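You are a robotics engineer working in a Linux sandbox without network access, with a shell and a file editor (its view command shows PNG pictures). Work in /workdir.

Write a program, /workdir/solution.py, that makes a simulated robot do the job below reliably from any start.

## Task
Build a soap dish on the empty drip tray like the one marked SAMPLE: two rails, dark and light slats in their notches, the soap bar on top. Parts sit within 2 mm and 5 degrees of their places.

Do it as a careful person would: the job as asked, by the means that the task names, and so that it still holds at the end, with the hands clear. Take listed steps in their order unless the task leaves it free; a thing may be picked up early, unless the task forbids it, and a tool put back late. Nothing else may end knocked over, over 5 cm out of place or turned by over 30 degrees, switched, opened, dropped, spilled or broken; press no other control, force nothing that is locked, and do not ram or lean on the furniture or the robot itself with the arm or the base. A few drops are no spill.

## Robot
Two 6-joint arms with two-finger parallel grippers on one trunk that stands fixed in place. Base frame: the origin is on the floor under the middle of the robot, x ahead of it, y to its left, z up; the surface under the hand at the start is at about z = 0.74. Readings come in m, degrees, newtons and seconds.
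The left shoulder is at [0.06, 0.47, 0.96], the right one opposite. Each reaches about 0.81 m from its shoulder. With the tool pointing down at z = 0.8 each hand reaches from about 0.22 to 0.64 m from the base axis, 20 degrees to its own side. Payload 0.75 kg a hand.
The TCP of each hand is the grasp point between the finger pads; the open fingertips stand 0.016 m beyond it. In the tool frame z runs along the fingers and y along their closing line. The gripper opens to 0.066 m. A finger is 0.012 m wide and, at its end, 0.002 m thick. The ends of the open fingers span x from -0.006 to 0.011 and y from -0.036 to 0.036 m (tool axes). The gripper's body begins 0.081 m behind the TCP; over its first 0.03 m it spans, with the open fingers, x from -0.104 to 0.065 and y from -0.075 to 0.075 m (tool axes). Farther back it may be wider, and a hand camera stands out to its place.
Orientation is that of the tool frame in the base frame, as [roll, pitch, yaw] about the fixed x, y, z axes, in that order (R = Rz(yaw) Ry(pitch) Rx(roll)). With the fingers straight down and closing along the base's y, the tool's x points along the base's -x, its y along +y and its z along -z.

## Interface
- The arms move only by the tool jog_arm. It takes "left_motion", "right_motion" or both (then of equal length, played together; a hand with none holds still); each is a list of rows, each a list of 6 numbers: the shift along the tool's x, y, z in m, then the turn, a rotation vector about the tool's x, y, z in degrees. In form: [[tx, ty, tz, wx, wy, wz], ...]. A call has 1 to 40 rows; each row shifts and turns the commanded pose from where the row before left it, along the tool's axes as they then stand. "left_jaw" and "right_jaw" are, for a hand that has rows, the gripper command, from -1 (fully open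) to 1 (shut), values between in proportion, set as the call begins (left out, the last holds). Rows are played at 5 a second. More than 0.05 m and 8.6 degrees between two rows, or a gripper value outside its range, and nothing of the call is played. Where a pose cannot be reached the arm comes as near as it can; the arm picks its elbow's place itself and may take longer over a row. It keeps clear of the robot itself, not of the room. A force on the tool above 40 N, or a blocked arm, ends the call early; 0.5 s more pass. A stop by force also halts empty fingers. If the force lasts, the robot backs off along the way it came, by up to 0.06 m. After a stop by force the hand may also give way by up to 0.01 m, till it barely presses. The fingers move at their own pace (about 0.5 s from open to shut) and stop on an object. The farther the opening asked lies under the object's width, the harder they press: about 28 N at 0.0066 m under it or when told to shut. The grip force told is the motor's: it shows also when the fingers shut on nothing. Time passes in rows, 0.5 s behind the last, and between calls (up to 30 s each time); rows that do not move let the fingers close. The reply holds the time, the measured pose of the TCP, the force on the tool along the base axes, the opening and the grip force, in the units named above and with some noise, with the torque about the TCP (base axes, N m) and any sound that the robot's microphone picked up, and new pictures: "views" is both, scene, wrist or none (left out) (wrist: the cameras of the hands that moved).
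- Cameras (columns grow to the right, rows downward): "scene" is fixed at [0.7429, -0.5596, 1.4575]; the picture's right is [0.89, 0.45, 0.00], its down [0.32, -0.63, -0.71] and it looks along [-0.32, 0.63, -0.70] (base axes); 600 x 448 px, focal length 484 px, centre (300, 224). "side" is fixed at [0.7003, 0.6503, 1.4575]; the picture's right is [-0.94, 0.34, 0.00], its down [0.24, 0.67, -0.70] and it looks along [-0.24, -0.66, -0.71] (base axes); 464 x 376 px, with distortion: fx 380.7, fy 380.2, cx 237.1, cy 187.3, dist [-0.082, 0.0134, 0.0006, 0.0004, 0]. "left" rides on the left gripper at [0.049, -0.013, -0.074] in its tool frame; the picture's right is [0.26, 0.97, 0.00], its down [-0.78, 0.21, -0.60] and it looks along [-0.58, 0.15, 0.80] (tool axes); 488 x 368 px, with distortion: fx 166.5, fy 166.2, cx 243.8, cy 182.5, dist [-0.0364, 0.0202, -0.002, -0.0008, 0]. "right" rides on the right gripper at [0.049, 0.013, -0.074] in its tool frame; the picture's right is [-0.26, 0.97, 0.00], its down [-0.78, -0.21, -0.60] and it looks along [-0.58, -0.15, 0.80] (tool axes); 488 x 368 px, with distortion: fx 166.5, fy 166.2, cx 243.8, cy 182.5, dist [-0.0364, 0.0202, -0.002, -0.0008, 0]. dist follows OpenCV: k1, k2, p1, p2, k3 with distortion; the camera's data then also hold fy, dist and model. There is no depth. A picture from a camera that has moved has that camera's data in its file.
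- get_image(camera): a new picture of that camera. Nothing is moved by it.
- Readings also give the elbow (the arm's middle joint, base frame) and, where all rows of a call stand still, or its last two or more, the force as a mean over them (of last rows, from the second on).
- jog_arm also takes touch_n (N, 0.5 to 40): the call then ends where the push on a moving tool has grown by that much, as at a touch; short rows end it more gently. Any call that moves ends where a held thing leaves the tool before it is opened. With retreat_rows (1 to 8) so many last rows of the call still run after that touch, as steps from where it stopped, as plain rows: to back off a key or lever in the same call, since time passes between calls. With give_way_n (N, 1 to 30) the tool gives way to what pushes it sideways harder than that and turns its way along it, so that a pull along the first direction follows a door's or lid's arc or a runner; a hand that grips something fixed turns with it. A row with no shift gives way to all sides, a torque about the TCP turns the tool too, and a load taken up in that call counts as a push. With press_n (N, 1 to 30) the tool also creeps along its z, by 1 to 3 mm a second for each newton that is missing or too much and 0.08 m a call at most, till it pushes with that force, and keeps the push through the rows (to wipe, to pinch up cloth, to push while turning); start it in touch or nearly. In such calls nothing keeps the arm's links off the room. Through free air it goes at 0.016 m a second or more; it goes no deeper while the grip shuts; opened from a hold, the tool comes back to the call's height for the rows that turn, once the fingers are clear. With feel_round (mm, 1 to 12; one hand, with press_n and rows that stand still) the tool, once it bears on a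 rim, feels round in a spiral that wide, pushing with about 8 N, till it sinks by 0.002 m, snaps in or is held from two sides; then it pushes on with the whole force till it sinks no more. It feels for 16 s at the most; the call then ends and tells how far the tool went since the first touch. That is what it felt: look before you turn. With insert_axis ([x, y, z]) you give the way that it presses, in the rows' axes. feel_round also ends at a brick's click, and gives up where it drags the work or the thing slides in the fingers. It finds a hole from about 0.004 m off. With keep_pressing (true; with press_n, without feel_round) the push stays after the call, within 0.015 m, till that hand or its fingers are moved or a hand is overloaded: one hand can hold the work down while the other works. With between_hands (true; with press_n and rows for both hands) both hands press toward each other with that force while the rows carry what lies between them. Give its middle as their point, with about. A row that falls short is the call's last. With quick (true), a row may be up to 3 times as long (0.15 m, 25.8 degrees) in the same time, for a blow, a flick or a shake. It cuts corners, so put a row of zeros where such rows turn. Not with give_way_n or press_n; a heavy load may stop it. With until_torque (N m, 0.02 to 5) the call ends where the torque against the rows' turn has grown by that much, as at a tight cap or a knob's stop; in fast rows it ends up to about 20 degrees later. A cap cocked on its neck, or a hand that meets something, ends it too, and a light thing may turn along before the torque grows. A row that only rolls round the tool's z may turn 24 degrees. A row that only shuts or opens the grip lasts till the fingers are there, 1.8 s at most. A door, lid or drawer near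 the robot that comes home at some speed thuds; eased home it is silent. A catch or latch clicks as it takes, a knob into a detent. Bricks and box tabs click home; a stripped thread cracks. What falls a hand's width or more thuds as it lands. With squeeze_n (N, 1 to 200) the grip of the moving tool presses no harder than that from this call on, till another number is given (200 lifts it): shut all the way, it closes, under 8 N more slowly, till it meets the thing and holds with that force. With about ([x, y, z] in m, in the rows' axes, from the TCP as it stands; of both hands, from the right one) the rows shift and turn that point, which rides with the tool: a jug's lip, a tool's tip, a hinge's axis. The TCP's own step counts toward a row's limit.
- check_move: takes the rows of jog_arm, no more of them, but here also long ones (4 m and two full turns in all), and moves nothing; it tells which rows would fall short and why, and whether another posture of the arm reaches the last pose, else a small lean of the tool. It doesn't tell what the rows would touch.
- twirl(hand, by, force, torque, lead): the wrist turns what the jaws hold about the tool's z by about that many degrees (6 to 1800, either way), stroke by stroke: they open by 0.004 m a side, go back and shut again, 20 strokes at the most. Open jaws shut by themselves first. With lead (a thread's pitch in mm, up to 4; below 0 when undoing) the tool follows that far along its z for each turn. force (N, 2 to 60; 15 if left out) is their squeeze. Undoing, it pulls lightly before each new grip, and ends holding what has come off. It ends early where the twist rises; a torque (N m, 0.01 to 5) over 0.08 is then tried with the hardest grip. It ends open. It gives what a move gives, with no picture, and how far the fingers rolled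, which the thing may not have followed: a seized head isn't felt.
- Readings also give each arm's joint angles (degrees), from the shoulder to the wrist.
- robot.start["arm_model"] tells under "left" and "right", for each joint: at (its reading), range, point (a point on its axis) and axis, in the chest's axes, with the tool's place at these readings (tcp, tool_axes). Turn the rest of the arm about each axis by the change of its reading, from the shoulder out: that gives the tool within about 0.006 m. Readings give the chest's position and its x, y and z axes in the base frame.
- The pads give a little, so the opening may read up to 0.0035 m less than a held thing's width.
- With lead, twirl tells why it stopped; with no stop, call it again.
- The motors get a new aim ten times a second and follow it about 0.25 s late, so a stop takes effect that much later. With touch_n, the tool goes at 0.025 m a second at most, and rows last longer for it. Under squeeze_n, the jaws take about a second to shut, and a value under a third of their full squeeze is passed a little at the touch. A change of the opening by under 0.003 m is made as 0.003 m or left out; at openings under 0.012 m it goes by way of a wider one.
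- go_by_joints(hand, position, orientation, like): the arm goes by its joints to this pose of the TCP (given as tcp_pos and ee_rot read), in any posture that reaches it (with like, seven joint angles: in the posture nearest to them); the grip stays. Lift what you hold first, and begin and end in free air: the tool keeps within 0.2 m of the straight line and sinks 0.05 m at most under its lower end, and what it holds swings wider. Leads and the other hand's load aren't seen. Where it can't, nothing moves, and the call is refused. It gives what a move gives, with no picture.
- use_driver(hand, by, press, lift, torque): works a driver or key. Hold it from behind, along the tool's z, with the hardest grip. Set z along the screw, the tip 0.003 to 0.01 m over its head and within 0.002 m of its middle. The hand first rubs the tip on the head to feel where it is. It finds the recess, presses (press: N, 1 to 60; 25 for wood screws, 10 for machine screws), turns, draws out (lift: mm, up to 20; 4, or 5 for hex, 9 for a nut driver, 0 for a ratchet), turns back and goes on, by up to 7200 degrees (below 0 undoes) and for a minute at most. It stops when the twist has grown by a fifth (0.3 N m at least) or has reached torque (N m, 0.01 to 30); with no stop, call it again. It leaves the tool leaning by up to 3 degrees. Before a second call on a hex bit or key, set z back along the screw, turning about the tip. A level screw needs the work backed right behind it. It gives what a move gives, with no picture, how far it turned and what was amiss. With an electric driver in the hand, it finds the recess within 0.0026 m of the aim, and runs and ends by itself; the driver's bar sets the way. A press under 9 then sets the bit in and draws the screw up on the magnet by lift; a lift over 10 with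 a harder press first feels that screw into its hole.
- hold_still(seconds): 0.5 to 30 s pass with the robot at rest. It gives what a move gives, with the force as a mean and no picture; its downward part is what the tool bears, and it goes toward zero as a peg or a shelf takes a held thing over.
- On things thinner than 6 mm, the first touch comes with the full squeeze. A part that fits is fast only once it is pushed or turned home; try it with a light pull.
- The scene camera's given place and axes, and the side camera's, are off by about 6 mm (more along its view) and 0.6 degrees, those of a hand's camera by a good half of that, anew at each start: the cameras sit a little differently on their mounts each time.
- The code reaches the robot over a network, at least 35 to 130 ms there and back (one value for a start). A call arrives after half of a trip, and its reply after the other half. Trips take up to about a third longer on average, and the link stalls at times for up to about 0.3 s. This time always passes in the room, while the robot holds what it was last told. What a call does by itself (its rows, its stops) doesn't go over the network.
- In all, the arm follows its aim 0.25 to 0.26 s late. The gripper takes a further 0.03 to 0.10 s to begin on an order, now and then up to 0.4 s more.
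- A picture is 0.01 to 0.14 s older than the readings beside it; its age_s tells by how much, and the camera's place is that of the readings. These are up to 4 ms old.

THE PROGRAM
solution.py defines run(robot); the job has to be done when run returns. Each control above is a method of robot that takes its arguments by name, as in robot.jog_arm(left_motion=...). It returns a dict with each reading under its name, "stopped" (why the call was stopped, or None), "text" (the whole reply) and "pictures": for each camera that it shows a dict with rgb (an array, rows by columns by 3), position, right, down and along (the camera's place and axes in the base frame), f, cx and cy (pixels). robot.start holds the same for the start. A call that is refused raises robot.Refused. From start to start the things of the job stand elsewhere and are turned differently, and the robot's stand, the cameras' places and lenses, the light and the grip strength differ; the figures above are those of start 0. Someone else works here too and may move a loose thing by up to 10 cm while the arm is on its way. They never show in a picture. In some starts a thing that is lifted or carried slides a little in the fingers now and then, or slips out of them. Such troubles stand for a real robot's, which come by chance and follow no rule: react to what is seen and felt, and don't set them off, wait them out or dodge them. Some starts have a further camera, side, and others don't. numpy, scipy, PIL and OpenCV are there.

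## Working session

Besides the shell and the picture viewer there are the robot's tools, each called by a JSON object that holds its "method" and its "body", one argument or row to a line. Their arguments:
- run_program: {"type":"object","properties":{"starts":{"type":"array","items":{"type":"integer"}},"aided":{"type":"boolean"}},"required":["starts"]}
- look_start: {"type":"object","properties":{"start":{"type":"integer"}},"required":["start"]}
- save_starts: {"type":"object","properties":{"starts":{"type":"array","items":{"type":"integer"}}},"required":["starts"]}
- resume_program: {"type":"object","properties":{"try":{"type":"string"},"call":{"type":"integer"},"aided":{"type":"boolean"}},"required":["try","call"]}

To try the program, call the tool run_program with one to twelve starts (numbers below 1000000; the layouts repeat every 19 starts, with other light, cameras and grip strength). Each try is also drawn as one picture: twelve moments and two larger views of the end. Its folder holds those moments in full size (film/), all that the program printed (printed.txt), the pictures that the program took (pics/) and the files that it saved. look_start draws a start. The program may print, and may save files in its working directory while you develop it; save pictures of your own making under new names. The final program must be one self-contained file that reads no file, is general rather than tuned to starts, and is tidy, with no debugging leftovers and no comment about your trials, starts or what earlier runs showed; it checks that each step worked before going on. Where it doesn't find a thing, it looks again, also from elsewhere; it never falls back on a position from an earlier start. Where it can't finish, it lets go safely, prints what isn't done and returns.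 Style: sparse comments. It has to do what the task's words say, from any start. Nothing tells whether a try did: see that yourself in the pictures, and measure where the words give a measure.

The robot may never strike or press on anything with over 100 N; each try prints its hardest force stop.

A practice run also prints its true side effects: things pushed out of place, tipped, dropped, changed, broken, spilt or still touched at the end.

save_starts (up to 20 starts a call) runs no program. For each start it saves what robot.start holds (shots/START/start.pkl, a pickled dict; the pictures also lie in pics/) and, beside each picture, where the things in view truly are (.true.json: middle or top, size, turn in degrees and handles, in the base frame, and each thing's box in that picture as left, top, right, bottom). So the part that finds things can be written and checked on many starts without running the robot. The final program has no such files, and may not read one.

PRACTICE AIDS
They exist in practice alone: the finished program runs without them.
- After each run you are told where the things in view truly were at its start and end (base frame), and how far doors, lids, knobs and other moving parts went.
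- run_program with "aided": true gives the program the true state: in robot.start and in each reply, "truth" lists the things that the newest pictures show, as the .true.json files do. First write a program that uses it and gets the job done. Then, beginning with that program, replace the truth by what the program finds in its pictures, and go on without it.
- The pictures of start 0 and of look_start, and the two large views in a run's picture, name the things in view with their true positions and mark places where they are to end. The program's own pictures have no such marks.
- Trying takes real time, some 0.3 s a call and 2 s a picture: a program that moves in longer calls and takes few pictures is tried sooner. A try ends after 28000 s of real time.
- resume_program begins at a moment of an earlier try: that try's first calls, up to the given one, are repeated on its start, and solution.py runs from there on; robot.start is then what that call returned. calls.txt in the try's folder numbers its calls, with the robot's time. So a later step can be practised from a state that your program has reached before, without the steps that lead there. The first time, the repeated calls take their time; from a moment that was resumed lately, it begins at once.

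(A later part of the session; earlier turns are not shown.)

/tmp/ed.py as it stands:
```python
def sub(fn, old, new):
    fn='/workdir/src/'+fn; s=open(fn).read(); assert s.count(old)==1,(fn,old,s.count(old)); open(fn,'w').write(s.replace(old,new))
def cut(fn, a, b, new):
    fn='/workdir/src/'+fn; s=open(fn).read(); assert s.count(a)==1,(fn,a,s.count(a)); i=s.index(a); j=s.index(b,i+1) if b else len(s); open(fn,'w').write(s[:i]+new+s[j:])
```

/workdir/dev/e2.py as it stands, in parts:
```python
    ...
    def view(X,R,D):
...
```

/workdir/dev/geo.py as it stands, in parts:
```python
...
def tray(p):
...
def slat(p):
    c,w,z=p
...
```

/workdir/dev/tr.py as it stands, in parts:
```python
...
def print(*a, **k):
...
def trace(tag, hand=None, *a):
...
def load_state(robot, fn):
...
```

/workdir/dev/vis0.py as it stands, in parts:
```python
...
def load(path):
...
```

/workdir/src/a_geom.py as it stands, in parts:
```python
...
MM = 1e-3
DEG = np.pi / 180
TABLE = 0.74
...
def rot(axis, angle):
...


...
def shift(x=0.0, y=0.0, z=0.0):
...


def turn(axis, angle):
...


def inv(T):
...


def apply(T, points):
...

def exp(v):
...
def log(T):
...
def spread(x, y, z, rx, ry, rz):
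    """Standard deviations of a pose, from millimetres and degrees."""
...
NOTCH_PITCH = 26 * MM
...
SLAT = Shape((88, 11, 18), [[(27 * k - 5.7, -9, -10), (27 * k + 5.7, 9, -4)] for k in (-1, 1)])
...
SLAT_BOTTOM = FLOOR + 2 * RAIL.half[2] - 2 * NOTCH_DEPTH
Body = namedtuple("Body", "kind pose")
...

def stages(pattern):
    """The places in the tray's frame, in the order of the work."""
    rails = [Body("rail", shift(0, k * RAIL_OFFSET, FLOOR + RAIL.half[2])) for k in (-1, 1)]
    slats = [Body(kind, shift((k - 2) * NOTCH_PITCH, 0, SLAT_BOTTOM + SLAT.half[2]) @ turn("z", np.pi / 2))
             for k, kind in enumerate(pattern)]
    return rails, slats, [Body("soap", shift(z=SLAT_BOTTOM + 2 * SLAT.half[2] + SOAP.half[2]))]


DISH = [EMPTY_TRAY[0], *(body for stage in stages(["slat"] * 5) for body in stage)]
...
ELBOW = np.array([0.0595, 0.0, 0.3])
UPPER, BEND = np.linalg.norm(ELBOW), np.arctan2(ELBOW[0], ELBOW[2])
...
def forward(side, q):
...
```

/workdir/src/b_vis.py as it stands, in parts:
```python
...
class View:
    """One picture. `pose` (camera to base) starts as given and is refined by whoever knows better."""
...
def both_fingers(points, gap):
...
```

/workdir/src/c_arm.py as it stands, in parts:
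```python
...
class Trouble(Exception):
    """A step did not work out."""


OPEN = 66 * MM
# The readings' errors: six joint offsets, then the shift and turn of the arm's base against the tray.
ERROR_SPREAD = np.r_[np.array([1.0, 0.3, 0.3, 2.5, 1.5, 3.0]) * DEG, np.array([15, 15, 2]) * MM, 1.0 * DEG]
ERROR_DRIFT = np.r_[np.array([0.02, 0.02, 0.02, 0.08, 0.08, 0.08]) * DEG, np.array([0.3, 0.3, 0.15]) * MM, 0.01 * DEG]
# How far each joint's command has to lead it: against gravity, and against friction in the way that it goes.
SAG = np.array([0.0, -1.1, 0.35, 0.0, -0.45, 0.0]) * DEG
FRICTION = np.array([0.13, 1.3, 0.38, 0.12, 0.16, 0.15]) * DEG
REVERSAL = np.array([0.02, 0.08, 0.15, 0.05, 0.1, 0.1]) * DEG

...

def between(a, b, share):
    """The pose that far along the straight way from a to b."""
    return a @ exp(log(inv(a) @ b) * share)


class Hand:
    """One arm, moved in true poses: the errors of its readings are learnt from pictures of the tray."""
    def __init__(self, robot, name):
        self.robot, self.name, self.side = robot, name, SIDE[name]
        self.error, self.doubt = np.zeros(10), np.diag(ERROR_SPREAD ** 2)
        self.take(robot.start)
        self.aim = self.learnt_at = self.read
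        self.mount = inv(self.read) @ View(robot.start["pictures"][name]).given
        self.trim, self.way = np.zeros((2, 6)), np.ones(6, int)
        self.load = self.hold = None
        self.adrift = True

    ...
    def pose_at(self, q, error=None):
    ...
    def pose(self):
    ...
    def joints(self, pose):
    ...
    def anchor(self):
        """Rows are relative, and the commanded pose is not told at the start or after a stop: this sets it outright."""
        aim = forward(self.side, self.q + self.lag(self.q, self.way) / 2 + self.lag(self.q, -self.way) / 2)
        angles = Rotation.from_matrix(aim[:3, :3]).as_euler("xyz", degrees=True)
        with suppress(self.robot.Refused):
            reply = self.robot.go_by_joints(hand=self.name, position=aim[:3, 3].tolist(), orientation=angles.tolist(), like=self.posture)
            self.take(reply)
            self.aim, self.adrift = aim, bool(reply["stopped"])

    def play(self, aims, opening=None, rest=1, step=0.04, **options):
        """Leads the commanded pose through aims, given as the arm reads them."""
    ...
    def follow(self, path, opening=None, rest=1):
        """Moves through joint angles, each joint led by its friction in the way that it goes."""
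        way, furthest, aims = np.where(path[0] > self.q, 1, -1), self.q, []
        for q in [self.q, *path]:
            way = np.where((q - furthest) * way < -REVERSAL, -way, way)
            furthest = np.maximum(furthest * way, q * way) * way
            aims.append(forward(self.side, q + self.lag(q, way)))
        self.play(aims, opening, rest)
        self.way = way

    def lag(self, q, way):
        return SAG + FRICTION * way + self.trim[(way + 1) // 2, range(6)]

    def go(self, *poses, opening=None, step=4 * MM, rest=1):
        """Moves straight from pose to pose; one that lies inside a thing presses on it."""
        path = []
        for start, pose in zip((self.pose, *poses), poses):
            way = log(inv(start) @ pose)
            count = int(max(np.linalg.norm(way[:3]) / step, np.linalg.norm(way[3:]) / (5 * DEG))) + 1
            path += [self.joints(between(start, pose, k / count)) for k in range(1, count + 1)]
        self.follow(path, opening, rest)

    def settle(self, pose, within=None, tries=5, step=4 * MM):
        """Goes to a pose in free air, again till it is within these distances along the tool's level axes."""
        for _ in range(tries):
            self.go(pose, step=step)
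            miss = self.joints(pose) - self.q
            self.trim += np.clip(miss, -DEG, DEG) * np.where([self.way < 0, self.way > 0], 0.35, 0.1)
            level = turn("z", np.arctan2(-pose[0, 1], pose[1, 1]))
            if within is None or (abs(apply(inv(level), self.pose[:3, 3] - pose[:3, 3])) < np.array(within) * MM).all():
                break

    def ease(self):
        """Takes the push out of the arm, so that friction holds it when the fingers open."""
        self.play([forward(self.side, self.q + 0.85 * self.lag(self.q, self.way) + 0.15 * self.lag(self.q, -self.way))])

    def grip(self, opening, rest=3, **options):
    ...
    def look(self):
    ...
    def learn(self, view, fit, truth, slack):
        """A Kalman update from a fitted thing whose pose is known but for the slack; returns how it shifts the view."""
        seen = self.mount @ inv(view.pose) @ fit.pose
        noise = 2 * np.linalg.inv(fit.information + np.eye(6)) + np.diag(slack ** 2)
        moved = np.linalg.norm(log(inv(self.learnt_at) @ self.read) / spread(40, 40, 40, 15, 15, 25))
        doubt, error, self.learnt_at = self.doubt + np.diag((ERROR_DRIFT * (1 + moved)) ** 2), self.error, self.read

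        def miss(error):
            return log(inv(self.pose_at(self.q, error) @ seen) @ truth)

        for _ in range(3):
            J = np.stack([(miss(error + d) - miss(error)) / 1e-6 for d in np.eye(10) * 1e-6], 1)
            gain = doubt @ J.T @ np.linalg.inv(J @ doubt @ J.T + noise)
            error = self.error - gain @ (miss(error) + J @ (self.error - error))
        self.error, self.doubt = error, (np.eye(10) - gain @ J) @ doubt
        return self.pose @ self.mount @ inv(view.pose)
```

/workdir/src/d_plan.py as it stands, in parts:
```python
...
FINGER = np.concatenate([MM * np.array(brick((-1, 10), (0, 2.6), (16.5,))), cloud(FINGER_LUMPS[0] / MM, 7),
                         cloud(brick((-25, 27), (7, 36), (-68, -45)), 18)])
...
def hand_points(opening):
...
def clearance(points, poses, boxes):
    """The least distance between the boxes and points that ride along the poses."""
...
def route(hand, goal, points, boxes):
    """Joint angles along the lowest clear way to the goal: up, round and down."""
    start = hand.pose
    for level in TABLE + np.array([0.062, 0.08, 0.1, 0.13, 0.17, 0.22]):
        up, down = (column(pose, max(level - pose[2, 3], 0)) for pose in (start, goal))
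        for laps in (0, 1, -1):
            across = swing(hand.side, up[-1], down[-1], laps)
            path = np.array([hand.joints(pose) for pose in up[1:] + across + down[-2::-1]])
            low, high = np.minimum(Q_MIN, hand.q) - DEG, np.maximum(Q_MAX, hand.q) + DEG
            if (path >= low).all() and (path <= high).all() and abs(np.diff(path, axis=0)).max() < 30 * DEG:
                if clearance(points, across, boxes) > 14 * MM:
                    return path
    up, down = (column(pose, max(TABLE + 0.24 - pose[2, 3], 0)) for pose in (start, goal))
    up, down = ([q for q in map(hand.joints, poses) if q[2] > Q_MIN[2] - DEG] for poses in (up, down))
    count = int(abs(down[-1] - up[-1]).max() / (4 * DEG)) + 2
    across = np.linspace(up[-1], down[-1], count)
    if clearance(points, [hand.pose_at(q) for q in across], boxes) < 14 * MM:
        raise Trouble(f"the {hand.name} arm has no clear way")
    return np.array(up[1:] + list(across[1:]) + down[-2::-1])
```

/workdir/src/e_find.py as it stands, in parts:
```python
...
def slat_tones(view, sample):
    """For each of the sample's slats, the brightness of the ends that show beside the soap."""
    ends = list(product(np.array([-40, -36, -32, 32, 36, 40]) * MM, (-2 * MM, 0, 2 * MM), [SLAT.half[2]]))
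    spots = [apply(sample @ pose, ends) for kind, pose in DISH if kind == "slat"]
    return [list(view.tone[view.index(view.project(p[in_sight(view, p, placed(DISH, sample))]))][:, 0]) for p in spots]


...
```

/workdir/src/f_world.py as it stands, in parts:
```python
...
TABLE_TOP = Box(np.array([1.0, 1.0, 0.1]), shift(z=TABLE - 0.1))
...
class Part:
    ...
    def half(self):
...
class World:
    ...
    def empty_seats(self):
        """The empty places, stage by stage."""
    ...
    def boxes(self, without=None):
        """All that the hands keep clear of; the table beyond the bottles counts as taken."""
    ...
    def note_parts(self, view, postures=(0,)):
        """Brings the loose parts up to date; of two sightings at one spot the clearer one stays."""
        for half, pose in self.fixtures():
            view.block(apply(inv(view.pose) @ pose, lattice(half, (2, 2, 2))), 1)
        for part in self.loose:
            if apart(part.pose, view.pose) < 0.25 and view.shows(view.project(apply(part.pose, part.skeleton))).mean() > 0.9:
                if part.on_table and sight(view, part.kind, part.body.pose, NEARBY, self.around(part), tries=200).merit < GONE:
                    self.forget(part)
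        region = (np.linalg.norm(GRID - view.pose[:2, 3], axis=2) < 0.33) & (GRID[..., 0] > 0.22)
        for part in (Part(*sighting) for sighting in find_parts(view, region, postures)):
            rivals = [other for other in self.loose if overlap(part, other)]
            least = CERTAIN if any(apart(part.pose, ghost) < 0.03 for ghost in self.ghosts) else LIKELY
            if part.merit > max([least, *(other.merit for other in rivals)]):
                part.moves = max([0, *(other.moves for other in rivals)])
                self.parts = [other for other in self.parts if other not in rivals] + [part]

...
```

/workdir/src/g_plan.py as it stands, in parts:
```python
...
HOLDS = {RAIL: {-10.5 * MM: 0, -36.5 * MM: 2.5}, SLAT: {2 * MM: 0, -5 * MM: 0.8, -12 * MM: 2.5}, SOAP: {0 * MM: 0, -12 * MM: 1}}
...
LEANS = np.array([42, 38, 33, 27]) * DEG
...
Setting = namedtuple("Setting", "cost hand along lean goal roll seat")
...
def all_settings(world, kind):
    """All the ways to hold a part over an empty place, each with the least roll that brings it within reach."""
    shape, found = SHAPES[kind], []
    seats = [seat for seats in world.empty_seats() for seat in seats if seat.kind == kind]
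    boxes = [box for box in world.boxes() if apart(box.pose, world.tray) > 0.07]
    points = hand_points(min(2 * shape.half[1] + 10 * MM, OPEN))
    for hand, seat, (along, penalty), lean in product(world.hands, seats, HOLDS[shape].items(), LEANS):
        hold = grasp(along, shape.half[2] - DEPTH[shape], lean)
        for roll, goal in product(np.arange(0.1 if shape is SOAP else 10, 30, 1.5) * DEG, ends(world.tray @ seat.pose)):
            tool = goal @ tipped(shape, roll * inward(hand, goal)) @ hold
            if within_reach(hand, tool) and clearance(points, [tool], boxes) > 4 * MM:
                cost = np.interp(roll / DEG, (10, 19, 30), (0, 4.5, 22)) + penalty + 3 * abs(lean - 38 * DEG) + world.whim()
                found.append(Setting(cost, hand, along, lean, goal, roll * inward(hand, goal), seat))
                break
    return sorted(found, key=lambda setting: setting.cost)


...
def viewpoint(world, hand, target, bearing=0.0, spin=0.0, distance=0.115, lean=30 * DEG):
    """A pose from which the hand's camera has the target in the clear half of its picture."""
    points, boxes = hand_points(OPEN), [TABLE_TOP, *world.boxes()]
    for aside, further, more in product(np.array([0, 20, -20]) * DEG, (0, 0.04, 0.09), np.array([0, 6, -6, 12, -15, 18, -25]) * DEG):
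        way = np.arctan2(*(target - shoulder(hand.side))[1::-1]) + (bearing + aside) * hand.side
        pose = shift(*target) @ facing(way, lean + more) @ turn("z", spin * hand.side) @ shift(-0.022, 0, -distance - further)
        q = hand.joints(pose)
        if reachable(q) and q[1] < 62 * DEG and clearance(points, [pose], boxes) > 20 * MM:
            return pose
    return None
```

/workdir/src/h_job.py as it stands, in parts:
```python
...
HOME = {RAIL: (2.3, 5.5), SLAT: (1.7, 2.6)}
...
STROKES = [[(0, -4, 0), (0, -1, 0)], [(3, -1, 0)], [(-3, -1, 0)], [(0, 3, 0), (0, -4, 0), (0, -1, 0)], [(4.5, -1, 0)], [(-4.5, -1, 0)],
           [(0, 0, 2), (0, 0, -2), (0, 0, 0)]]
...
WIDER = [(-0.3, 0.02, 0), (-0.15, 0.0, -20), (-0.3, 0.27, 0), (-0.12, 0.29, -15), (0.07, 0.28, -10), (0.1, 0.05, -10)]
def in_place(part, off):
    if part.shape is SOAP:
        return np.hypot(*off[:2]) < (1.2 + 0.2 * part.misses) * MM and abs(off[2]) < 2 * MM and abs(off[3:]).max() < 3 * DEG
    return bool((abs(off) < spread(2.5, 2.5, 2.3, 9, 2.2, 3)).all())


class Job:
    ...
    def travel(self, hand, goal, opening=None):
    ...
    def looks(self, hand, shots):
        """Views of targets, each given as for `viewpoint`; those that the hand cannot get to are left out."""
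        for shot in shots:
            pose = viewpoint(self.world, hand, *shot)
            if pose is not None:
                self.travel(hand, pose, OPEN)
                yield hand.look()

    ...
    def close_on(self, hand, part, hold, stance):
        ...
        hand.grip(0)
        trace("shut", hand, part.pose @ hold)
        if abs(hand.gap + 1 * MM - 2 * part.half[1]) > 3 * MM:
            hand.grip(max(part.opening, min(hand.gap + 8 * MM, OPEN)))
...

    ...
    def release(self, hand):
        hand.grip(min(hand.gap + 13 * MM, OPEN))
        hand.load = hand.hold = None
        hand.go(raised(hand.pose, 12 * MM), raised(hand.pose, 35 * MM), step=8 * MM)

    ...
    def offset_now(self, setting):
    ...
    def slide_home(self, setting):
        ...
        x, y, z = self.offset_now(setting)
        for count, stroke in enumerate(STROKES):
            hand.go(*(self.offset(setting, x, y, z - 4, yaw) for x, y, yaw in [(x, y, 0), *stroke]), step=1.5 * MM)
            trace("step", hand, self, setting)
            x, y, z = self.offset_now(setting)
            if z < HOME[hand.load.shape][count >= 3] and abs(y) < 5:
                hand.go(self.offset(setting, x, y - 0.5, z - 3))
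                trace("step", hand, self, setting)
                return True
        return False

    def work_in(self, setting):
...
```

```bash
cd /workdir; cat dev/common.py | head -30; cat > dev/t40.py <<'EOF'
import glob, numpy as np
exec(open('/workdir/src/a_geom.py').read())
np.set_printoptions(precision=2, suppress=True, linewidth=170)
def levers(side, q):
    """horizontal lever of points about each joint axis"""
    Rs = rot('z', -side*q[0]); R1 = Rs @ rot('y', q[1]); R2 = R1 @ rot('y', q[2]); R3 = R2 @ rot('z', -side*q[3]); R4 = R3 @ rot('y', q[4]); R5 = R4 @ rot('z', -side*q[5])
    axes = [-side*Rs[:, 2], R1[:, 1], R2[:, 1], -side*R3[:, 2], R4[:, 1], -side*R5[:, 2]]
    vs = [R1 @ ELBOW / UPPER, R2[:, 2], R5[:, 2], R5[:, 0]]
    return np.array([[np.cross(v, [0, 0, -1]) @ a for v in vs] for a in axes])
def robust(X, y):
    w = np.ones(len(y))
    for _ in range(15):
        c = np.linalg.lstsq(X*w[:, None], y*w, rcond=None)[0]; r = y - X@c; s = 1.48*np.median(abs(r)); w = 1/np.sqrt(1+(r/(2*s))**2)
    return c, s
rows = []
for n, f in enumerate(sorted(glob.glob('/workdir/runs/028*/lag.npy'))):
    D = np.load(f)
    for a, b in zip(D[::2], D[1::2]):
        la, lb = (a[1:7]-a[7:13])/DEG, (b[1:7]-b[7:13])/DEG
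        rows.append((2*n+(a[0] < 0), (la+lb)/2, (la-lb)/2*a[13:19], levers(a[0], a[7:13])))
g = np.array([r[0] for r in rows]); S = np.array([r[1] for r in rows]); F = np.array([r[2] for r in rows]); L = np.array([r[3] for r in rows])
use = {0: [], 1: [0, 1, 2], 2: [1, 2], 3: [2, 3], 4: [2, 3], 5: [3]}
for j in range(6):
    print('joint', j, 'sag mean %.2f sd %.2f  fric mean %.2f sd %.2f' % (S[:, j].mean(), S[:, j].std(), F[:, j].mean(), F[:, j].std()))
    X = np.c_[np.ones(len(g)), L[:, j][:, use[j]]]
    for k in [None, *range(8)]:
        m = g == k if k is not None else g >= 0
        cs, ss = robust(X[m], S[m, j]); cf, sf = robust(X[m], F[m, j])
        if j in (1, 2, 4) or k is None: print('   ', k, 'sag', cs, '%.2f' % ss, 'fric', cf, '%.2f' % sf, 'means %.2f %.2f' % (S[m, j].mean(), F[m, j].mean()))
EOF
python dev/t40.py
```

```text
import sys,pickle,json,time,glob,os
for f in sorted(glob.glob('/workdir/src/[%s]_*.py'%os.environ.get('SRC','a-z'))): exec(compile(open(f).read(),f,'exec'))
np.set_printoptions(precision=2,suppress=True,linewidth=170)
U=np.array([1e3]*3+[1/DEG]*3)
def draw(v,items,sc=2,box=None,mask=False):
    im=(255*(v.rgb[...,::-1]/255.)**0.8).astype(np.uint8)
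    if mask: im[...,0]=np.where(v.blocked>0,np.minimum(im[...,0].astype(int)+70,255),im[...,0])
    im=cv2.resize(im,None,fx=sc,fy=sc,interpolation=cv2.INTER_CUBIC).copy()
    for i,(kd,T) in enumerate(items):
        P=visible(v,alone(kd),T,[x for k,x in enumerate(items) if k!=i],2).points
        for u in v.project(apply(T,P)): cv2.circle(im,tuple(((u+.5)*sc-.5).round().astype(int)),0 if sc<3 else 1,[(0,0,255),(0,255,255),(255,0,255),(0,255,0)][i%4],-1)
    return im if box is None else im[box[1]*sc:box[3]*sc,box[0]*sc:box[2]*sc]
def montage(ims,cols,fn='/workdir/dev/z.png'):
    H=max(i.shape[0] for i in ims);W=max(i.shape[1] for i in ims); rows=(len(ims)+cols-1)//cols
    M=np.zeros((rows*H,cols*W,3),np.uint8)
    for k,i in enumerate(ims): M[k//cols*H:k//cols*H+i.shape[0],k%cols*W:k%cols*W+i.shape[1]]=i
    cv2.imwrite(fn,M)
def readpose(r,h): return frame(Rotation.from_euler('xyz',r[h+'_ee_rot'],degrees=True).as_matrix(),r[h+'_tcp_pos'])
joint 0 sag mean 0.05 sd 0.12  fric mean 0.14 sd 0.06
    None sag [0.05] 0.11 fric [0.14] 0.06 means 0.05 0.14
joint 1 sag mean -1.77 sd 0.48  fric mean 1.21 sd 0.21
    None sag [-0.18 -1.53 -0.38  0.03] 0.29 fric [0.6  0.65 0.06 0.15] 0.15 means -1.77 1.21
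    0 sag [-2.54 -3.83  3.95  0.25] 0.14 fric [0.39 0.63 0.26 0.24] 0.16 means -1.92 1.20
    1 sag [ 0.52 -1.01 -1.38 -0.39] 0.15 fric [ 0.82  0.7  -0.21  0.15] 0.13 means -1.62 1.21
    2 sag [-1.08 -2.16  1.11 -0.1 ] 0.24 fric [-0.27 -0.07  1.69  0.15] 0.14 means -1.83 1.29
    3 sag [-0.41 -0.98 -0.31  0.05] 0.17 fric [ 1.07  1.1  -0.78  0.17] 0.19 means -1.43 1.24
    4 sag [ 0.35 -1.56 -1.3   0.47] 0.22 fric [ 0.31  0.53  0.49 -0.02] 0.13 means -2.03 1.18
    5 sag [ 0.71 -0.5  -1.95 -0.26] 0.19 fric [0.43 0.86 0.12 0.13] 0.11 means -1.52 1.23
    6 sag [-1.67 -2.75  1.7   0.67] 0.43 fric [ 0.77  0.59 -0.1   0.1 ] 0.09 means -2.13 1.19
    7 sag [ 0.07 -0.83 -1.14 -0.1 ] 0.20 fric [0.41 0.36 0.44 0.17] 0.13 means -1.65 1.14
joint 2 sag mean 0.06 sd 0.71  fric mean 0.28 sd 0.30
    None sag [-0.9   1.06 -0.33] 0.55 fric [ 0.84 -0.64  0.11] 0.24 means 0.06 0.28
    0 sag [-1.68  2.25 -0.57] 0.39 fric [0.18 0.06 0.26] 0.25 means 0.30 0.33
    1 sag [-1.1   0.94  0.49] 0.27 fric [ 0.8  -0.45 -0.02] 0.30 means -0.11 0.37
    2 sag [-1.31  1.48 -0.2 ] 0.55 fric [ 1.28 -1.17  0.21] 0.18 means 0.05 0.23
    3 sag [ 0.21 -0.7  -0.51] 0.23 fric [ 0.83 -0.55  0.15] 0.24 means -0.56 0.32
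    4 sag [-2.25  3.41 -1.32] 0.50 fric [ 0.89 -0.74  0.08] 0.21 means 0.66 0.20
    5 sag [-0.37 -0.03 -0.05] 0.32 fric [ 0.63 -0.44  0.1 ] 0.21 means -0.42 0.23
    6 sag [-2.32  3.69 -1.53] 0.66 fric [ 1.22 -1.1   0.05] 0.18 means 0.70 0.22
    7 sag [-0.3   0.22 -0.27] 0.37 fric [ 0.68 -0.44  0.15] 0.24 means -0.13 0.31
joint 3 sag mean -0.06 sd 0.28  fric mean 0.14 sd 0.18
    None sag [-0.06 -0.44  0.01] 0.18 fric [ 0.14  0.01 -0.02] 0.13 means -0.06 0.14
joint 4 sag mean -0.18 sd 0.37  fric mean 0.17 sd 0.20
    None sag [-0.04 -0.06 -0.22] 0.33 fric [ 0.22  0.05 -0.11] 0.19 means -0.18 0.17
    0 sag [-0.18  0.14 -0.26] 0.28 fric [ 0.21  0.06 -0.17] 0.18 means -0.29 0.13
    1 sag [-0.05 -0.5  -0.04] 0.20 fric [ 0.18 -0.18  0.13] 0.20 means -0.15 0.21
    2 sag [-0.12 -0.29  0.01] 0.38 fric [ 0.23  0.13 -0.11] 0.18 means -0.18 0.20
    3 sag [ 0.14  0.15 -0.13] 0.16 fric [ 0.21 -0.41  0.1 ] 0.19 means 0.10 0.19
    4 sag [-0.42  0.38 -0.26] 0.34 fric [ 0.16  0.12 -0.13] 0.14 means -0.52 0.13
    5 sag [ 0.17  0.02 -0.31] 0.19 fric [ 0.23  0.04 -0.  ] 0.16 means 0.06 0.23
    6 sag [-0.28  0.3  -0.42] 0.36 fric [ 0.13  0.41 -0.15] 0.13 means -0.43 0.13
    7 sag [ 0.08  0.31 -0.38] 0.23 fric [ 0.27 -0.05 -0.2 ] 0.18 means -0.05 0.18
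joint 5 sag mean 0.12 sd 0.31  fric mean 0.13 sd 0.22
    None sag [ 0.12 -0.29] 0.27 fric [ 0.14 -0.  ] 0.16 means 0.12 0.13
```

```bash
cd /workdir; cat > dev/t41.py <<'EOF'
exec(open('/workdir/dev/t40.py').read().split('rows = []')[0])
from scipy.optimize import least_squares
sets = []
for n, f in enumerate(sorted(glob.glob('/workdir/runs/028*/lag.npy'))):
    D = np.load(f)
    for side in (1, -1): sets.append((f.split('/')[-2], side, D[D[:, 0] == side]))
def lagmodel(p, side, q, way):
    L = levers(side, q)
    sag = np.array([0, L[1, :3] @ p[0:3], L[2, 1:3] @ p[3:5], L[3, 2] * p[5], L[4, 2] * p[6], 0])
    fr = p[7:13] + np.array([0, p[13] * L[1, 0], 0, 0, 0, 0])
    return (sag + fr * way) * DEG
def res(p, d, side, D):
    E = shift(0.5, 0, 0.87) @ exp(d * [MM, MM, MM, DEG, DEG, DEG]) @ shift(-0.5, 0, -0.87)
    return np.array([log(inv(forward(side, r[7:13] + lagmodel(p, side, r[7:13], r[13:19]))) @ E @ forward(side, r[1:7])) / [MM, MM, MM, .3*DEG, .3*DEG, .3*DEG] for r in D])
p0 = np.array([-1.5, -.4, 0, 0, 0, 0, 0, .14, .8, .3, .14, .17, .13, .6])
for name, side, D in sets:
    f = least_squares(lambda x: np.r_[res(x[:14], x[14:], side, D).ravel(), (x[:14] - p0) * 2], np.r_[p0, np.zeros(6)], loss='soft_l1')
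    R = res(f.x[:14], f.x[14:], side, D)
    print(name, side, 'sag', f.x[:7], 'fr', f.x[7:14], '\n      D', f.x[14:], 'res', 1.48 * np.median(abs(R), 0), 'halves', R[:44].mean(0)[:3], R[44:].mean(0)[:3])
EOF
python dev/t41.py
```

```text
028_start0 1 sag [-1.29 -0.45 -0.02 -0.37 -0.27 -0.41 -0.21] fr [0.13 0.67 0.3  0.15 0.16 0.15 0.62] 
      D [ 1.27 -0.67 -0.59 -0.04  0.04 -0.  ] res [1.13 0.94 1.09 0.53 0.44 0.49] halves [ 0.32 -0.29  0.24] [-0.14  0.12 -0.07]
028_start0 -1 sag [-1.21 -0.35 -0.14 -0.43 -0.07 -0.27 -0.21] fr [0.16 0.76 0.38 0.16 0.22 0.17 0.58] 
      D [-0.02  0.27 -1.95 -0.11  0.15  0.07] res [1.07 0.94 1.09 0.54 0.51 0.63] halves [-0.39  0.23  0.18] [ 0.08 -0.15 -0.06]
028_start11 1 sag [-1.18 -0.42 -0.14 -0.46 -0.22 -0.31 -0.07] fr [0.09 0.74 0.32 0.14 0.19 0.17 0.61] 
      D [ 0.95 -0.2  -1.69  0.01  0.13 -0.12] res [1.   0.94 0.97 0.56 0.47 0.54] halves [ 0.51 -0.01 -0.31] [-0.46  0.1   0.38]
028_start11 -1 sag [-1.13 -0.34 -0.14 -0.4  -0.13 -0.3  -0.07] fr [0.18 0.73 0.4  0.14 0.18 0.11 0.58] 
      D [-0.17 -0.93 -3.17 -0.13  0.16 -0.02] res [1.1  0.84 0.93 0.55 0.62 0.47] halves [ 0.03  0.2  -0.24] [-0.17 -0.33  0.37]
028_start33 1 sag [-0.78 -1.01 -0.01 -0.3  -0.31 -0.39 -0.15] fr [0.13 0.7  0.33 0.12 0.11 0.16 0.56] 
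      D [ 0.95 -1.56  0.78  0.09 -0.11 -0.14] res [1.09 0.97 0.72 0.42 0.48 0.51] halves [ 0.59 -0.34 -0.22] [-0.38  0.04  0.28]
028_start33 -1 sag [-1.2  -0.51 -0.15 -0.32 -0.1  -0.3  -0.12] fr [0.17 0.61 0.27 0.1  0.18 0.15 0.72] 
      D [-0.06 -0.52 -1.46  0.01  0.16  0.03] res [1.29 0.86 0.82 0.5  0.55 0.44] halves [-0.31  0.35  0.25] [ 0.19 -0.52 -0.09]
028_start9 1 sag [-0.92 -0.68 -0.07 -0.31 -0.29 -0.29 -0.24] fr [0.14 0.73 0.27 0.14 0.13 0.13 0.52] 
      D [ 1.79 -0.87 -1.44 -0.06  0.14 -0.19] res [1.19 0.98 0.91 0.48 0.67 0.51] halves [ 0.59 -0.22  0.11] [-0.29  0.07 -0.09]
028_start9 -1 sag [-1.17 -0.44 -0.14 -0.49 -0.05 -0.39 -0.17] fr [0.15 0.6  0.29 0.12 0.2  0.11 0.64] 
      D [ 0.36  0.67 -0.91  0.06  0.06  0.08] res [0.95 0.67 1.03 0.6  0.48 0.51] halves [ 0.36 -0.03  0.22] [-0.39  0.02 -0.26]
```

```bash
cd /workdir; cp -r src /tmp/src_028; cat > /tmp/e3.py <<'EOF'
import sys; sys.path.insert(0,'/tmp')
from ed import *
cut('c_arm.py', "# How far each joint's command has to lead it", 'REVERSAL =', '''# What the model of the soft joints leaves open: a shift of the command, and six sags and six frictions.
TRIM_SPREAD = np.r_[np.full(3, 1.5 * MM), np.full(6, 0.15 * DEG), np.array([0.04, 0.12, 0.06, 0.04, 0.04, 0.04]) * DEG]
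TRIM_DRIFT = np.r_[np.full(3, 0.3 * MM), np.array([0.02, 0.07, 0.05, 0.05, 0.05, 0.05]) * DEG, np.array([1, 4, 2, 1, 1, 1]) * 0.01 * DEG]
''')
sub('c_arm.py', '''def between(a, b, share):''', '''def lag(q, way):
    """How far each joint's command has to lead it: against gravity, and against friction in the way that it goes."""
    upper, fore = np.sin(q[1] + BEND), np.sin(q[1] + q[2])
    sag = np.array([0, -1.1 * upper - 0.55 * fore, -0.48 * fore, 0, -0.08, 0])
    return (sag + way * np.array([0.14, 0.69 + 0.6 * upper, 0.32, 0.13, 0.17, 0.14])) * DEG


def kalman(state, doubt, miss, noise, rounds=1):
    """The state and its covariance after a measurement, given as a function of the state that ought to be zero."""
    new = state
    for _ in range(rounds):
        left = miss(new)
        J = np.stack([(miss(new + d) - left) / 1e-6 for d in np.eye(len(state)) * 1e-6], 1)
        gain = doubt @ J.T @ np.linalg.inv(J @ doubt @ J.T + noise)
        new = state - gain @ (left + J @ (state - new))
    return new, doubt - gain @ J @ doubt


def between(a, b, share):''')
sub('c_arm.py', "self.trim, self.way = np.zeros((2, 6)), np.ones(6, int)", "self.trim, self.trim_doubt, self.way = np.zeros(15), np.diag(TRIM_SPREAD ** 2), np.ones(6)")
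sub('c_arm.py', "aim = forward(self.side, self.q + self.lag(self.q, self.way) / 2 + self.lag(self.q, -self.way) / 2)", "aim = self.command(self.q, 0)")
sub('c_arm.py', '''            self.aim, self.adrift = aim, bool(reply["stopped"])
''', '''            self.aim, self.adrift = aim, bool(reply["stopped"])
            self.trim_doubt = self.trim_doubt + np.diag(TRIM_SPREAD ** 2)
''')
sub('c_arm.py', "aims.append(forward(self.side, q + self.lag(q, way)))", "aims.append(self.command(q, way))")
cut('c_arm.py', "    def lag(self, q, way):", "    def go(self", '''    def command(self, q, way, trim=None):
        offset, sag, friction = np.split(self.trim if trim is None else trim, (3, 9))
        return shift(*offset) @ forward(self.side, q + lag(q, way) + sag + friction * way)

    def adapt(self):
        """Learns from where the arm has come to rest in free air."""
        def miss(trim):
            return log(inv(self.command(self.q, self.way, trim)) @ self.aim)

        if not self.adrift:
            doubt = self.trim_doubt + np.diag(TRIM_DRIFT ** 2)
            noise = np.diag(spread(0.8, 0.8, 0.8, 0.2, 0.2, 0.2) ** 2) * max(np.linalg.norm(miss(self.trim)[:3]) / (3 * MM), 1) ** 2
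            self.trim, self.trim_doubt = kalman(self.trim, doubt, miss, noise)

''')
sub('c_arm.py', '''            miss = self.joints(pose) - self.q
            self.trim += np.clip(miss, -DEG, DEG) * np.where([self.way < 0, self.way > 0], 0.35, 0.1)
''', '''            self.adapt()
            trace("lag", self, pose)
''')
sub('c_arm.py', "self.play([forward(self.side, self.q + 0.85 * self.lag(self.q, self.way) + 0.15 * self.lag(self.q, -self.way))])", "self.play([self.command(self.q, 0.7 * self.way)])")
cut('c_arm.py', "        doubt, error, self.learnt_at =", "        return self.pose @ self.mount @ inv(view.pose)", '''        doubt, self.learnt_at = self.doubt + np.diag((ERROR_DRIFT * (1 + moved)) ** 2), self.read
        self.error, self.doubt = kalman(self.error, doubt, lambda error: log(inv(self.pose_at(self.q, error) @ seen) @ truth), noise, 3)
''')
EOF
python /tmp/e3.py
cat > dev/t42.py <<'EOF'
exec(open('/workdir/dev/common.py').read())
base = TRIM_DRIFT.copy()
for scale in (0, 0.5, 1, 2):
    TRIM_DRIFT = base * scale; R = []
    for f in sorted(glob.glob('/workdir/runs/028*/lag.npy')):
        D = np.load(f)
        for side in (1, -1):
            h = Hand.__new__(Hand); h.side = side; h.adrift = False; h.trim, h.trim_doubt = np.zeros(15), np.diag(TRIM_SPREAD ** 2); r = []
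            for d in D[D[:, 0] == side]:
                h.q, h.way, h.aim = d[7:13], d[13:19], forward(side, d[1:7])
                r.append((h.command(h.q, h.way) - h.aim)[:3, 3] / MM); h.adapt()
            R.append(r)
    R = np.array(R); s = lambda a: 1.48 * np.median(abs(a.reshape(-1, 3)), 0)
    print(scale, 'first', s(R[:, :2]), 'new posture', s(R[:, 2::2]), 'same posture', s(R[:, 3::2]), 'p95', np.percentile(abs(R.reshape(-1, 3)), 95, 0))
EOF
python dev/t42.py
```

```text
0 first [0.66 1.11 4.87] new posture [1.07 1.05 1.31] same posture [1.02 0.98 1.28] p95 [2.06 2.03 3.34]
0.5 first [0.66 1.11 4.88] new posture [0.94 1.05 1.32] same posture [0.96 0.82 1.43] p95 [1.85 1.89 3.21]
1 first [0.66 1.11 4.88] new posture [0.94 1.04 1.49] same posture [1.02 0.88 1.56] p95 [1.88 2.04 3.41]
2 first [0.66 1.12 4.9 ] new posture [1.04 1.11 1.68] same posture [1.09 0.94 1.62] p95 [1.98 2.   3.71]
```

```bash
cd /workdir; cat > dev/t43.py <<'EOF'
exec(open('/workdir/dev/common.py').read())
from scipy.optimize import least_squares
D = np.vstack([np.load(f) for f in sorted(glob.glob('/workdir/runs/028*/lag.npy'))])
A = [forward(d[0], d[1:7]) for d in D]
def model(p, q, way, tool):
    upper, fore = np.sin(q[1] + BEND), np.sin(q[1] + q[2]); c = np.cos(q[1] + q[2])
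    ahead = fore * np.cos(q[4]) + c * np.sin(q[4]) * np.cos(q[3]); w3 = -fore * np.sin(q[4]) * np.sin(q[3]); w4 = c * np.sin(q[4]) + fore * np.cos(q[4]) * np.cos(q[3])
    sag = np.array([0, p[0] * upper + p[1] * fore + tool * p[11] * ahead, p[2] * fore + tool * p[12] * ahead, tool * p[13] * w3, p[3] + tool * p[14] * w4, 0])
    return (sag + way * np.array([p[4], p[5] + p[6] * upper, *p[7:11]])) * DEG
for tool in (0, 1):
    def res(p): return np.array([log(inv(forward(d[0], d[7:13] + model(p, d[7:13], d[13:19], tool))) @ a) / spread(1, 1, 1, .25, .25, .25) for d, a in zip(D, A)])
    f = least_squares(lambda p: np.r_[res(p).ravel(), p * 0.1], np.array([-1.1, -.55, -.48, -.08, .14, .69, .6, .32, .13, .17, .14, 0, 0, 0, 0]), loss='soft_l1')
    print(tool, f.x, 1.48 * np.median(abs(res(f.x)), 0))
EOF
python dev/t43.py
```

```text
0 [-0.83 -1.09 -0.22 -0.01  0.15  0.71  0.58  0.31  0.13  0.17  0.14  0.    0.    0.    0.  ] [1.36 1.17 1.29 0.79 0.95 0.77]
1 [-0.84 -1.04 -0.12 -0.03  0.15  0.71  0.59  0.32  0.13  0.17  0.14 -0.14 -0.16 -0.36 -0.17] [1.29 1.12 1.19 0.79 0.74 0.67]
```

```bash
cd /workdir; cat > /tmp/e4.py <<'EOF'
import sys; sys.path.insert(0,'/tmp')
from ed import *
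sub('c_arm.py', "np.array([0, -1.1 * upper - 0.55 * fore, -0.48 * fore, 0, -0.08, 0])", "np.array([0, -0.83 * upper - 1.09 * fore, -0.22 * fore, 0, 0, 0])")
sub('c_arm.py', "[0.14, 0.69 + 0.6 * upper, 0.32, 0.13, 0.17, 0.14]", "[0.15, 0.71 + 0.58 * upper, 0.31, 0.13, 0.17, 0.14]")
sub('c_arm.py', "np.full(3, 0.3 * MM), np.array([0.02, 0.07, 0.05, 0.05, 0.05, 0.05]) * DEG, np.array([1, 4, 2, 1, 1, 1]) * 0.01 * DEG]", "np.full(3, 0.2 * MM), np.array([2, 5, 4, 4, 4, 4, 1, 3, 1.5, 1, 1, 1]) * 0.01 * DEG]")
EOF
python /tmp/e4.py; python dev/t42.py; grep -n "'lag'" -A2 dev/tr.py
```

```text
0 first [0.86 1.01 3.63] new posture [1.11 1.06 1.33] same posture [1.03 0.97 1.32] p95 [2.04 2.01 3.26]
0.5 first [0.86 1.01 3.63] new posture [0.98 1.07 1.31] same posture [0.98 0.79 1.43] p95 [1.78 1.89 3.06]
1 first [0.86 1.01 3.63] new posture [0.97 1.02 1.42] same posture [1.03 0.82 1.6 ] p95 [1.85 1.94 3.27]
2 first [0.85 1.01 3.65] new posture [0.95 1.07 1.53] same posture [1.08 0.97 1.6 ] p95 [1.9  2.05 3.56]
78:    elif tag == 'lag':
79-        pass
80-    elif tag == 'step':
```

```bash
cd /workdir; ls runs/025_start32/state*.pkl | tail -4; grep -a -A40 "^GAVE UP" runs/025_start32/log.txt | grep -v "^ *[~^]" | tail -14; cat > dev/t44.py <<'EOF'
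exec(open('/workdir/dev/common.py').read())
exec(open('/workdir/dev/tr.py').read())
class Rb: pass
job = load_state(Rb(), sorted(glob.glob('/workdir/runs/025_start32/state*.pkl'))[-1]); w = job.world; NOW[0] = 0
trace('world'); print(job.busy and job.busy.name)
h = job.hands[0]; print(h.pose[:3, 3], h.q / DEG)
x, y = w.tray[:2, 3]
for ahead, aside, bearing in WIDER:
    g = viewpoint(w, h, np.array([x + ahead, y + aside, TABLE]), bearing * DEG, 0, 0.19, 44 * DEG)
    if g is None: print('none'); continue
    try: route(h, g, hand_points(OPEN), [TABLE_TOP, *w.boxes()]); r = 'ok'
    except Trouble as e: r = 'NO'
    print(ahead, aside, g[:3, 3], h.joints(g) / DEG, r)
EOF
python dev/t44.py
```

```text
runs/025_start32/state486.pkl
runs/025_start32/state512.pkl
runs/025_start32/state538.pkl
runs/025_start32/state564.pkl
  File "solution.py", line 1682, in step
    self.search()
  File "solution.py", line 1398, in search
    for view in self.lookouts():
  File "solution.py", line 1395, in lookouts
    yield from self.sweep(hand, spots)
  File "solution.py", line 1341, in looks
    self.travel(hand, pose, OPEN)
  File "solution.py", line 1330, in travel
    hand.follow(route(hand, goal, points, [TABLE_TOP, *self.world.boxes(hand.load)]), opening, rest=2)
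  File "solution.py", line 765, in route
    raise Trouble(f"the {hand.name} arm has no clear way")
<run_path>.Trouble: the left arm has no clear way

WORLD t 0 tray [599.8 -17.2] 89.7 sample ('0.51', array([197.9,  33.7])) [-0.68, 0.12, -0.78, 0.18, -0.61] bottles [[-145.0, -337.0], [-52.0, -319.0], [41.0, -349.0]]
    dark* 1.05 [ 0 52] 0 | light* 0.97 [  0 -26] 0 | light* 0.90 [ 0 26] 0 | dark* 1.19 [0 0] 0 | rail* 1.08 [27  0] 89 | dark* 1.18 [  0 -52] 0 | rail* 1.05 [-27   0] 89 | rail/2 0.43 [-389   83] 91 | rail 0.50 [-385  234] 89
left
[0.2 0.3 1. ] [  68.2  -38.6  137.6  -16.9   65.8 -130.2]
-0.3 0.02 [0.2 0.1 0.9] [  77.6    7.8  119.4  -33.1   31.9 -122.3] ok
-0.15 0.0 [0.4 0.1 0.9] [ 38.   19.8 117.3  77.7  23.1  75.3] NO
-0.3 0.27 [0.2 0.3 1. ] [  67.8  -35.8  136.2  -16.7   66.6 -130.6] ok
-0.12 0.29 [0.4 0.4 0.9] [  5.6  -3.4 153.6 106.3  24.9  43. ] NO
0.07 0.28 [0.6 0.3 0.9] [ 13.8  19.  111.1  34.5  16.  132.2] ok
0.1 0.05 [0.6 0.1 0.9] [ 30.2  38.1  83.4  31.7  18.4 136.9] ok
```

```bash
cd /workdir; cat > /tmp/e5.py <<'EOF'
import sys; sys.path.insert(0,'/tmp')
from ed import *
# routes
sub('c_arm.py', '''    """A step did not work out."""
''', '''    """A step did not work out."""


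class NoWay(Trouble):
    """An arm has no clear way to its goal."""
''')
cut('d_plan.py', "    count = int(abs(down[-1] - up[-1]).max() / (4 * DEG)) + 2", None, '''    aloft = np.r_[min((up[-1][0] + down[-1][0]) / 2, 45 * DEG), 15 * DEG, 85 * DEG]
    for stops in ([up[-1], down[-1]], [up[-1], np.r_[aloft, up[-1][3:]], np.r_[aloft, down[-1][3:]], down[-1]]):
        across = [q for a, b in zip(stops, stops[1:]) for q in np.linspace(a, b, int(abs(b - a).max() / (4 * DEG)) + 2)[1:]]
        if clearance(points, [hand.pose_at(q) for q in across], boxes) > 14 * MM:
            return np.array(up[1:] + across + down[-2::-1])
    raise NoWay(f"the {hand.name} arm has no clear way")
''')
sub('h_job.py', '''            if pose is not None:
                self.travel(hand, pose, OPEN)
                yield hand.look()''', '''            with suppress(NoWay):
                self.travel(hand, viewpoint(self.world, hand, *shot), OPEN)
                yield hand.look()''')
sub('h_job.py', '''            pose = viewpoint(self.world, hand, *shot)
''', '')
sub('g_plan.py', '''            return pose
    return None''', '''            return pose
    raise NoWay(f"the {hand.name} hand cannot look there")''')
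sub('f_world.py', "            if part.merit > max([least,", "            if part.pose[0, 3] > 0.235 and part.merit > max([least,")
# order of the slats
sub('a_geom.py', "    return rails, slats, [Body(", "    return rails, slats[2:3], slats[1::2], slats[::4], [Body(")
sub('a_geom.py', "The places in the tray's frame, in the order of the work.", "The places in the tray's frame, in the order of the work: the slats go in from the middle outward.")
sub('g_plan.py', '''    seats = [seat for seats in world.empty_seats() for seat in seats if seat.kind == kind]
''', '''    seats = next((seats for seats in world.empty_seats() if any(seat.kind == kind for seat in seats)), [])
''')
sub('g_plan.py', "product(world.hands, seats, HOLDS[shape].items(), LEANS):", "product(world.hands, (seat for seat in seats if seat.kind == kind), HOLDS[shape].items(), LEANS):")
sub('g_plan.py', '''                found.append(Setting(cost, hand''', '''                cost += max(4 - clearance(points, [tool], neighbours) / MM, 0) * 0.5
                found.append(Setting(cost, hand''')
sub('g_plan.py', '''    points = hand_points(min(2 * shape.half[1] + 10 * MM, OPEN))
''', '''    neighbours = [part.box for part in world.parts if part.seat and part.shape is shape]
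    points = hand_points(min(2 * shape.half[1] + 9 * MM, OPEN))
''')
sub('e_find.py', '''    spots = [apply(sample @ pose, ends) for kind, pose in DISH if kind == "slat"]
''', '''    spots = [apply(sample @ slat.pose, ends) for slat in slat_seats(["slat"] * 5)]
''')
sub('a_geom.py', '''def stages(pattern):''', '''def slat_seats(pattern):
    return [Body(kind, shift((k - 2) * NOTCH_PITCH, 0, SLAT_BOTTOM + SLAT.half[2]) @ turn("z", np.pi / 2))
            for k, kind in enumerate(pattern)]


def stages(pattern):''')
sub('a_geom.py', '''    slats = [Body(kind, shift((k - 2) * NOTCH_PITCH, 0, SLAT_BOTTOM + SLAT.half[2]) @ turn("z", np.pi / 2))
             for k, kind in enumerate(pattern)]
    return rails''', '''    slats = slat_seats(pattern)
    return rails''')
# release and slide
sub('h_job.py', '''        hand.grip(min(hand.gap + 13 * MM, OPEN))
        hand.load = hand.hold = None
''', '''        boxes = [part.box for part in self.world.parts if part.shape is hand.load.shape and part is not hand.load]
        roomy = [more for more in (10 * MM, 13 * MM) if clearance(both_fingers(FINGER, hand.gap + more), [hand.pose], boxes) > 3 * MM]
        hand.grip(min(hand.gap + max(roomy, default=8 * MM), OPEN))
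        hand.load = hand.hold = None
''')
cut('h_job.py', "        for count, stroke in enumerate(STROKES):", "        return False", '''        for count, stroke in enumerate(STROKES):
            for depth, way in ((4, [(x, y, 0), *stroke]), (3, None)):
                hand.go(*(self.offset(setting, x, y, z - depth, yaw) for x, y, yaw in way or [(x, y - 0.5, 0)]), step=1.5 * MM)
                trace("step", hand, self, setting)
                x, y, z = self.offset_now(setting)
                if z > HOME[hand.load.shape][count >= 3] or abs(y) > 3.5:
                    break
            else:
                return True
''')
sub('h_job.py', "(1.2 + 0.2 * part.misses) * MM", "(1.45 + 0.15 * part.misses) * MM")
sub('h_job.py', "if abs(hand.gap + 1 * MM - 2 * part.half[1]) > 3 * MM:", "if abs(hand.gap + 1 * MM - 2 * part.half[1]) > 3 * MM + 0.08 * part.half[1]:")
EOF
python /tmp/e5.py; python dev/t44.py | tail -7
cat > dev/t45.py <<'EOF'
"""collects the inspection views of runs with truth labels"""
exec(open('/workdir/dev/common.py').read())
def mkview(d):
    v = View(dict(rgb=d['rgb'], right=d['given'][:3, 0], down=d['given'][:3, 1], along=d['given'][:3, 2], position=d['given'][:3, 3], f=d['f'][0], fy=d['f'][1], cx=d['c'][0], cy=d['c'][1], dist=d['k']))
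    v.pose = d['pose']; v.blocked = np.unpackbits(d['blocked'])[:v.blocked.size].reshape(v.blocked.shape).copy(); return v
def kind_name(n): return 'rail' if 'rail' in n else 'soap' if 'soap bar' in n else n.split()[0] if 'slat' in n else None
def cases(runs):
    for r in runs:
        fs = sorted(glob.glob(r + '/v*.pkl')); prev = None
        for f in fs:
            d = pickle.load(open(f, 'rb'))
            if d['tag'] == 'tray' and prev is not None and prev['tag'] == 'tray' and any(p[2] is not None for p in d['parts']) and all(h[4] > 0.06 or h[0] != d['busy'] for h in d['hands']) and all(h[4] > 0.06 or h[0] != prev['busy'] for h in prev['hands']):
                yield f, prev, d
            prev = d
if __name__ == '__main__':
    out = []
    for f, a, b in cases(sorted(glob.glob('/workdir/runs/02[45]_start*'))):
        if 'start33' in f and int(f[-7:-4]) > 72: continue
        out.append((f, a, b))
    pickle.dump(out, open('/tmp/seats.pkl', 'wb')); print(len(out))
EOF
python dev/t45.py
```

```text
[0.2 0.3 1. ] [  68.2  -38.6  137.6  -16.9   65.8 -130.2]
-0.3 0.02 [0.2 0.1 0.9] [  77.6    7.8  119.4  -33.1   31.9 -122.3] ok
-0.15 0.0 [0.4 0.1 0.9] [ 38.   19.8 117.3  77.7  23.1  75.3] ok
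-0.3 0.27 [0.2 0.3 1. ] [  67.8  -35.8  136.2  -16.7   66.6 -130.6] ok
-0.12 0.29 [0.4 0.4 0.9] [  5.6  -3.4 153.6 106.3  24.9  43. ] ok
0.07 0.28 [0.6 0.3 0.9] [ 13.8  19.  111.1  34.5  16.  132.2] ok
0.1 0.05 [0.6 0.1 0.9] [ 30.2  38.1  83.4  31.7  18.4 136.9] ok
100
```

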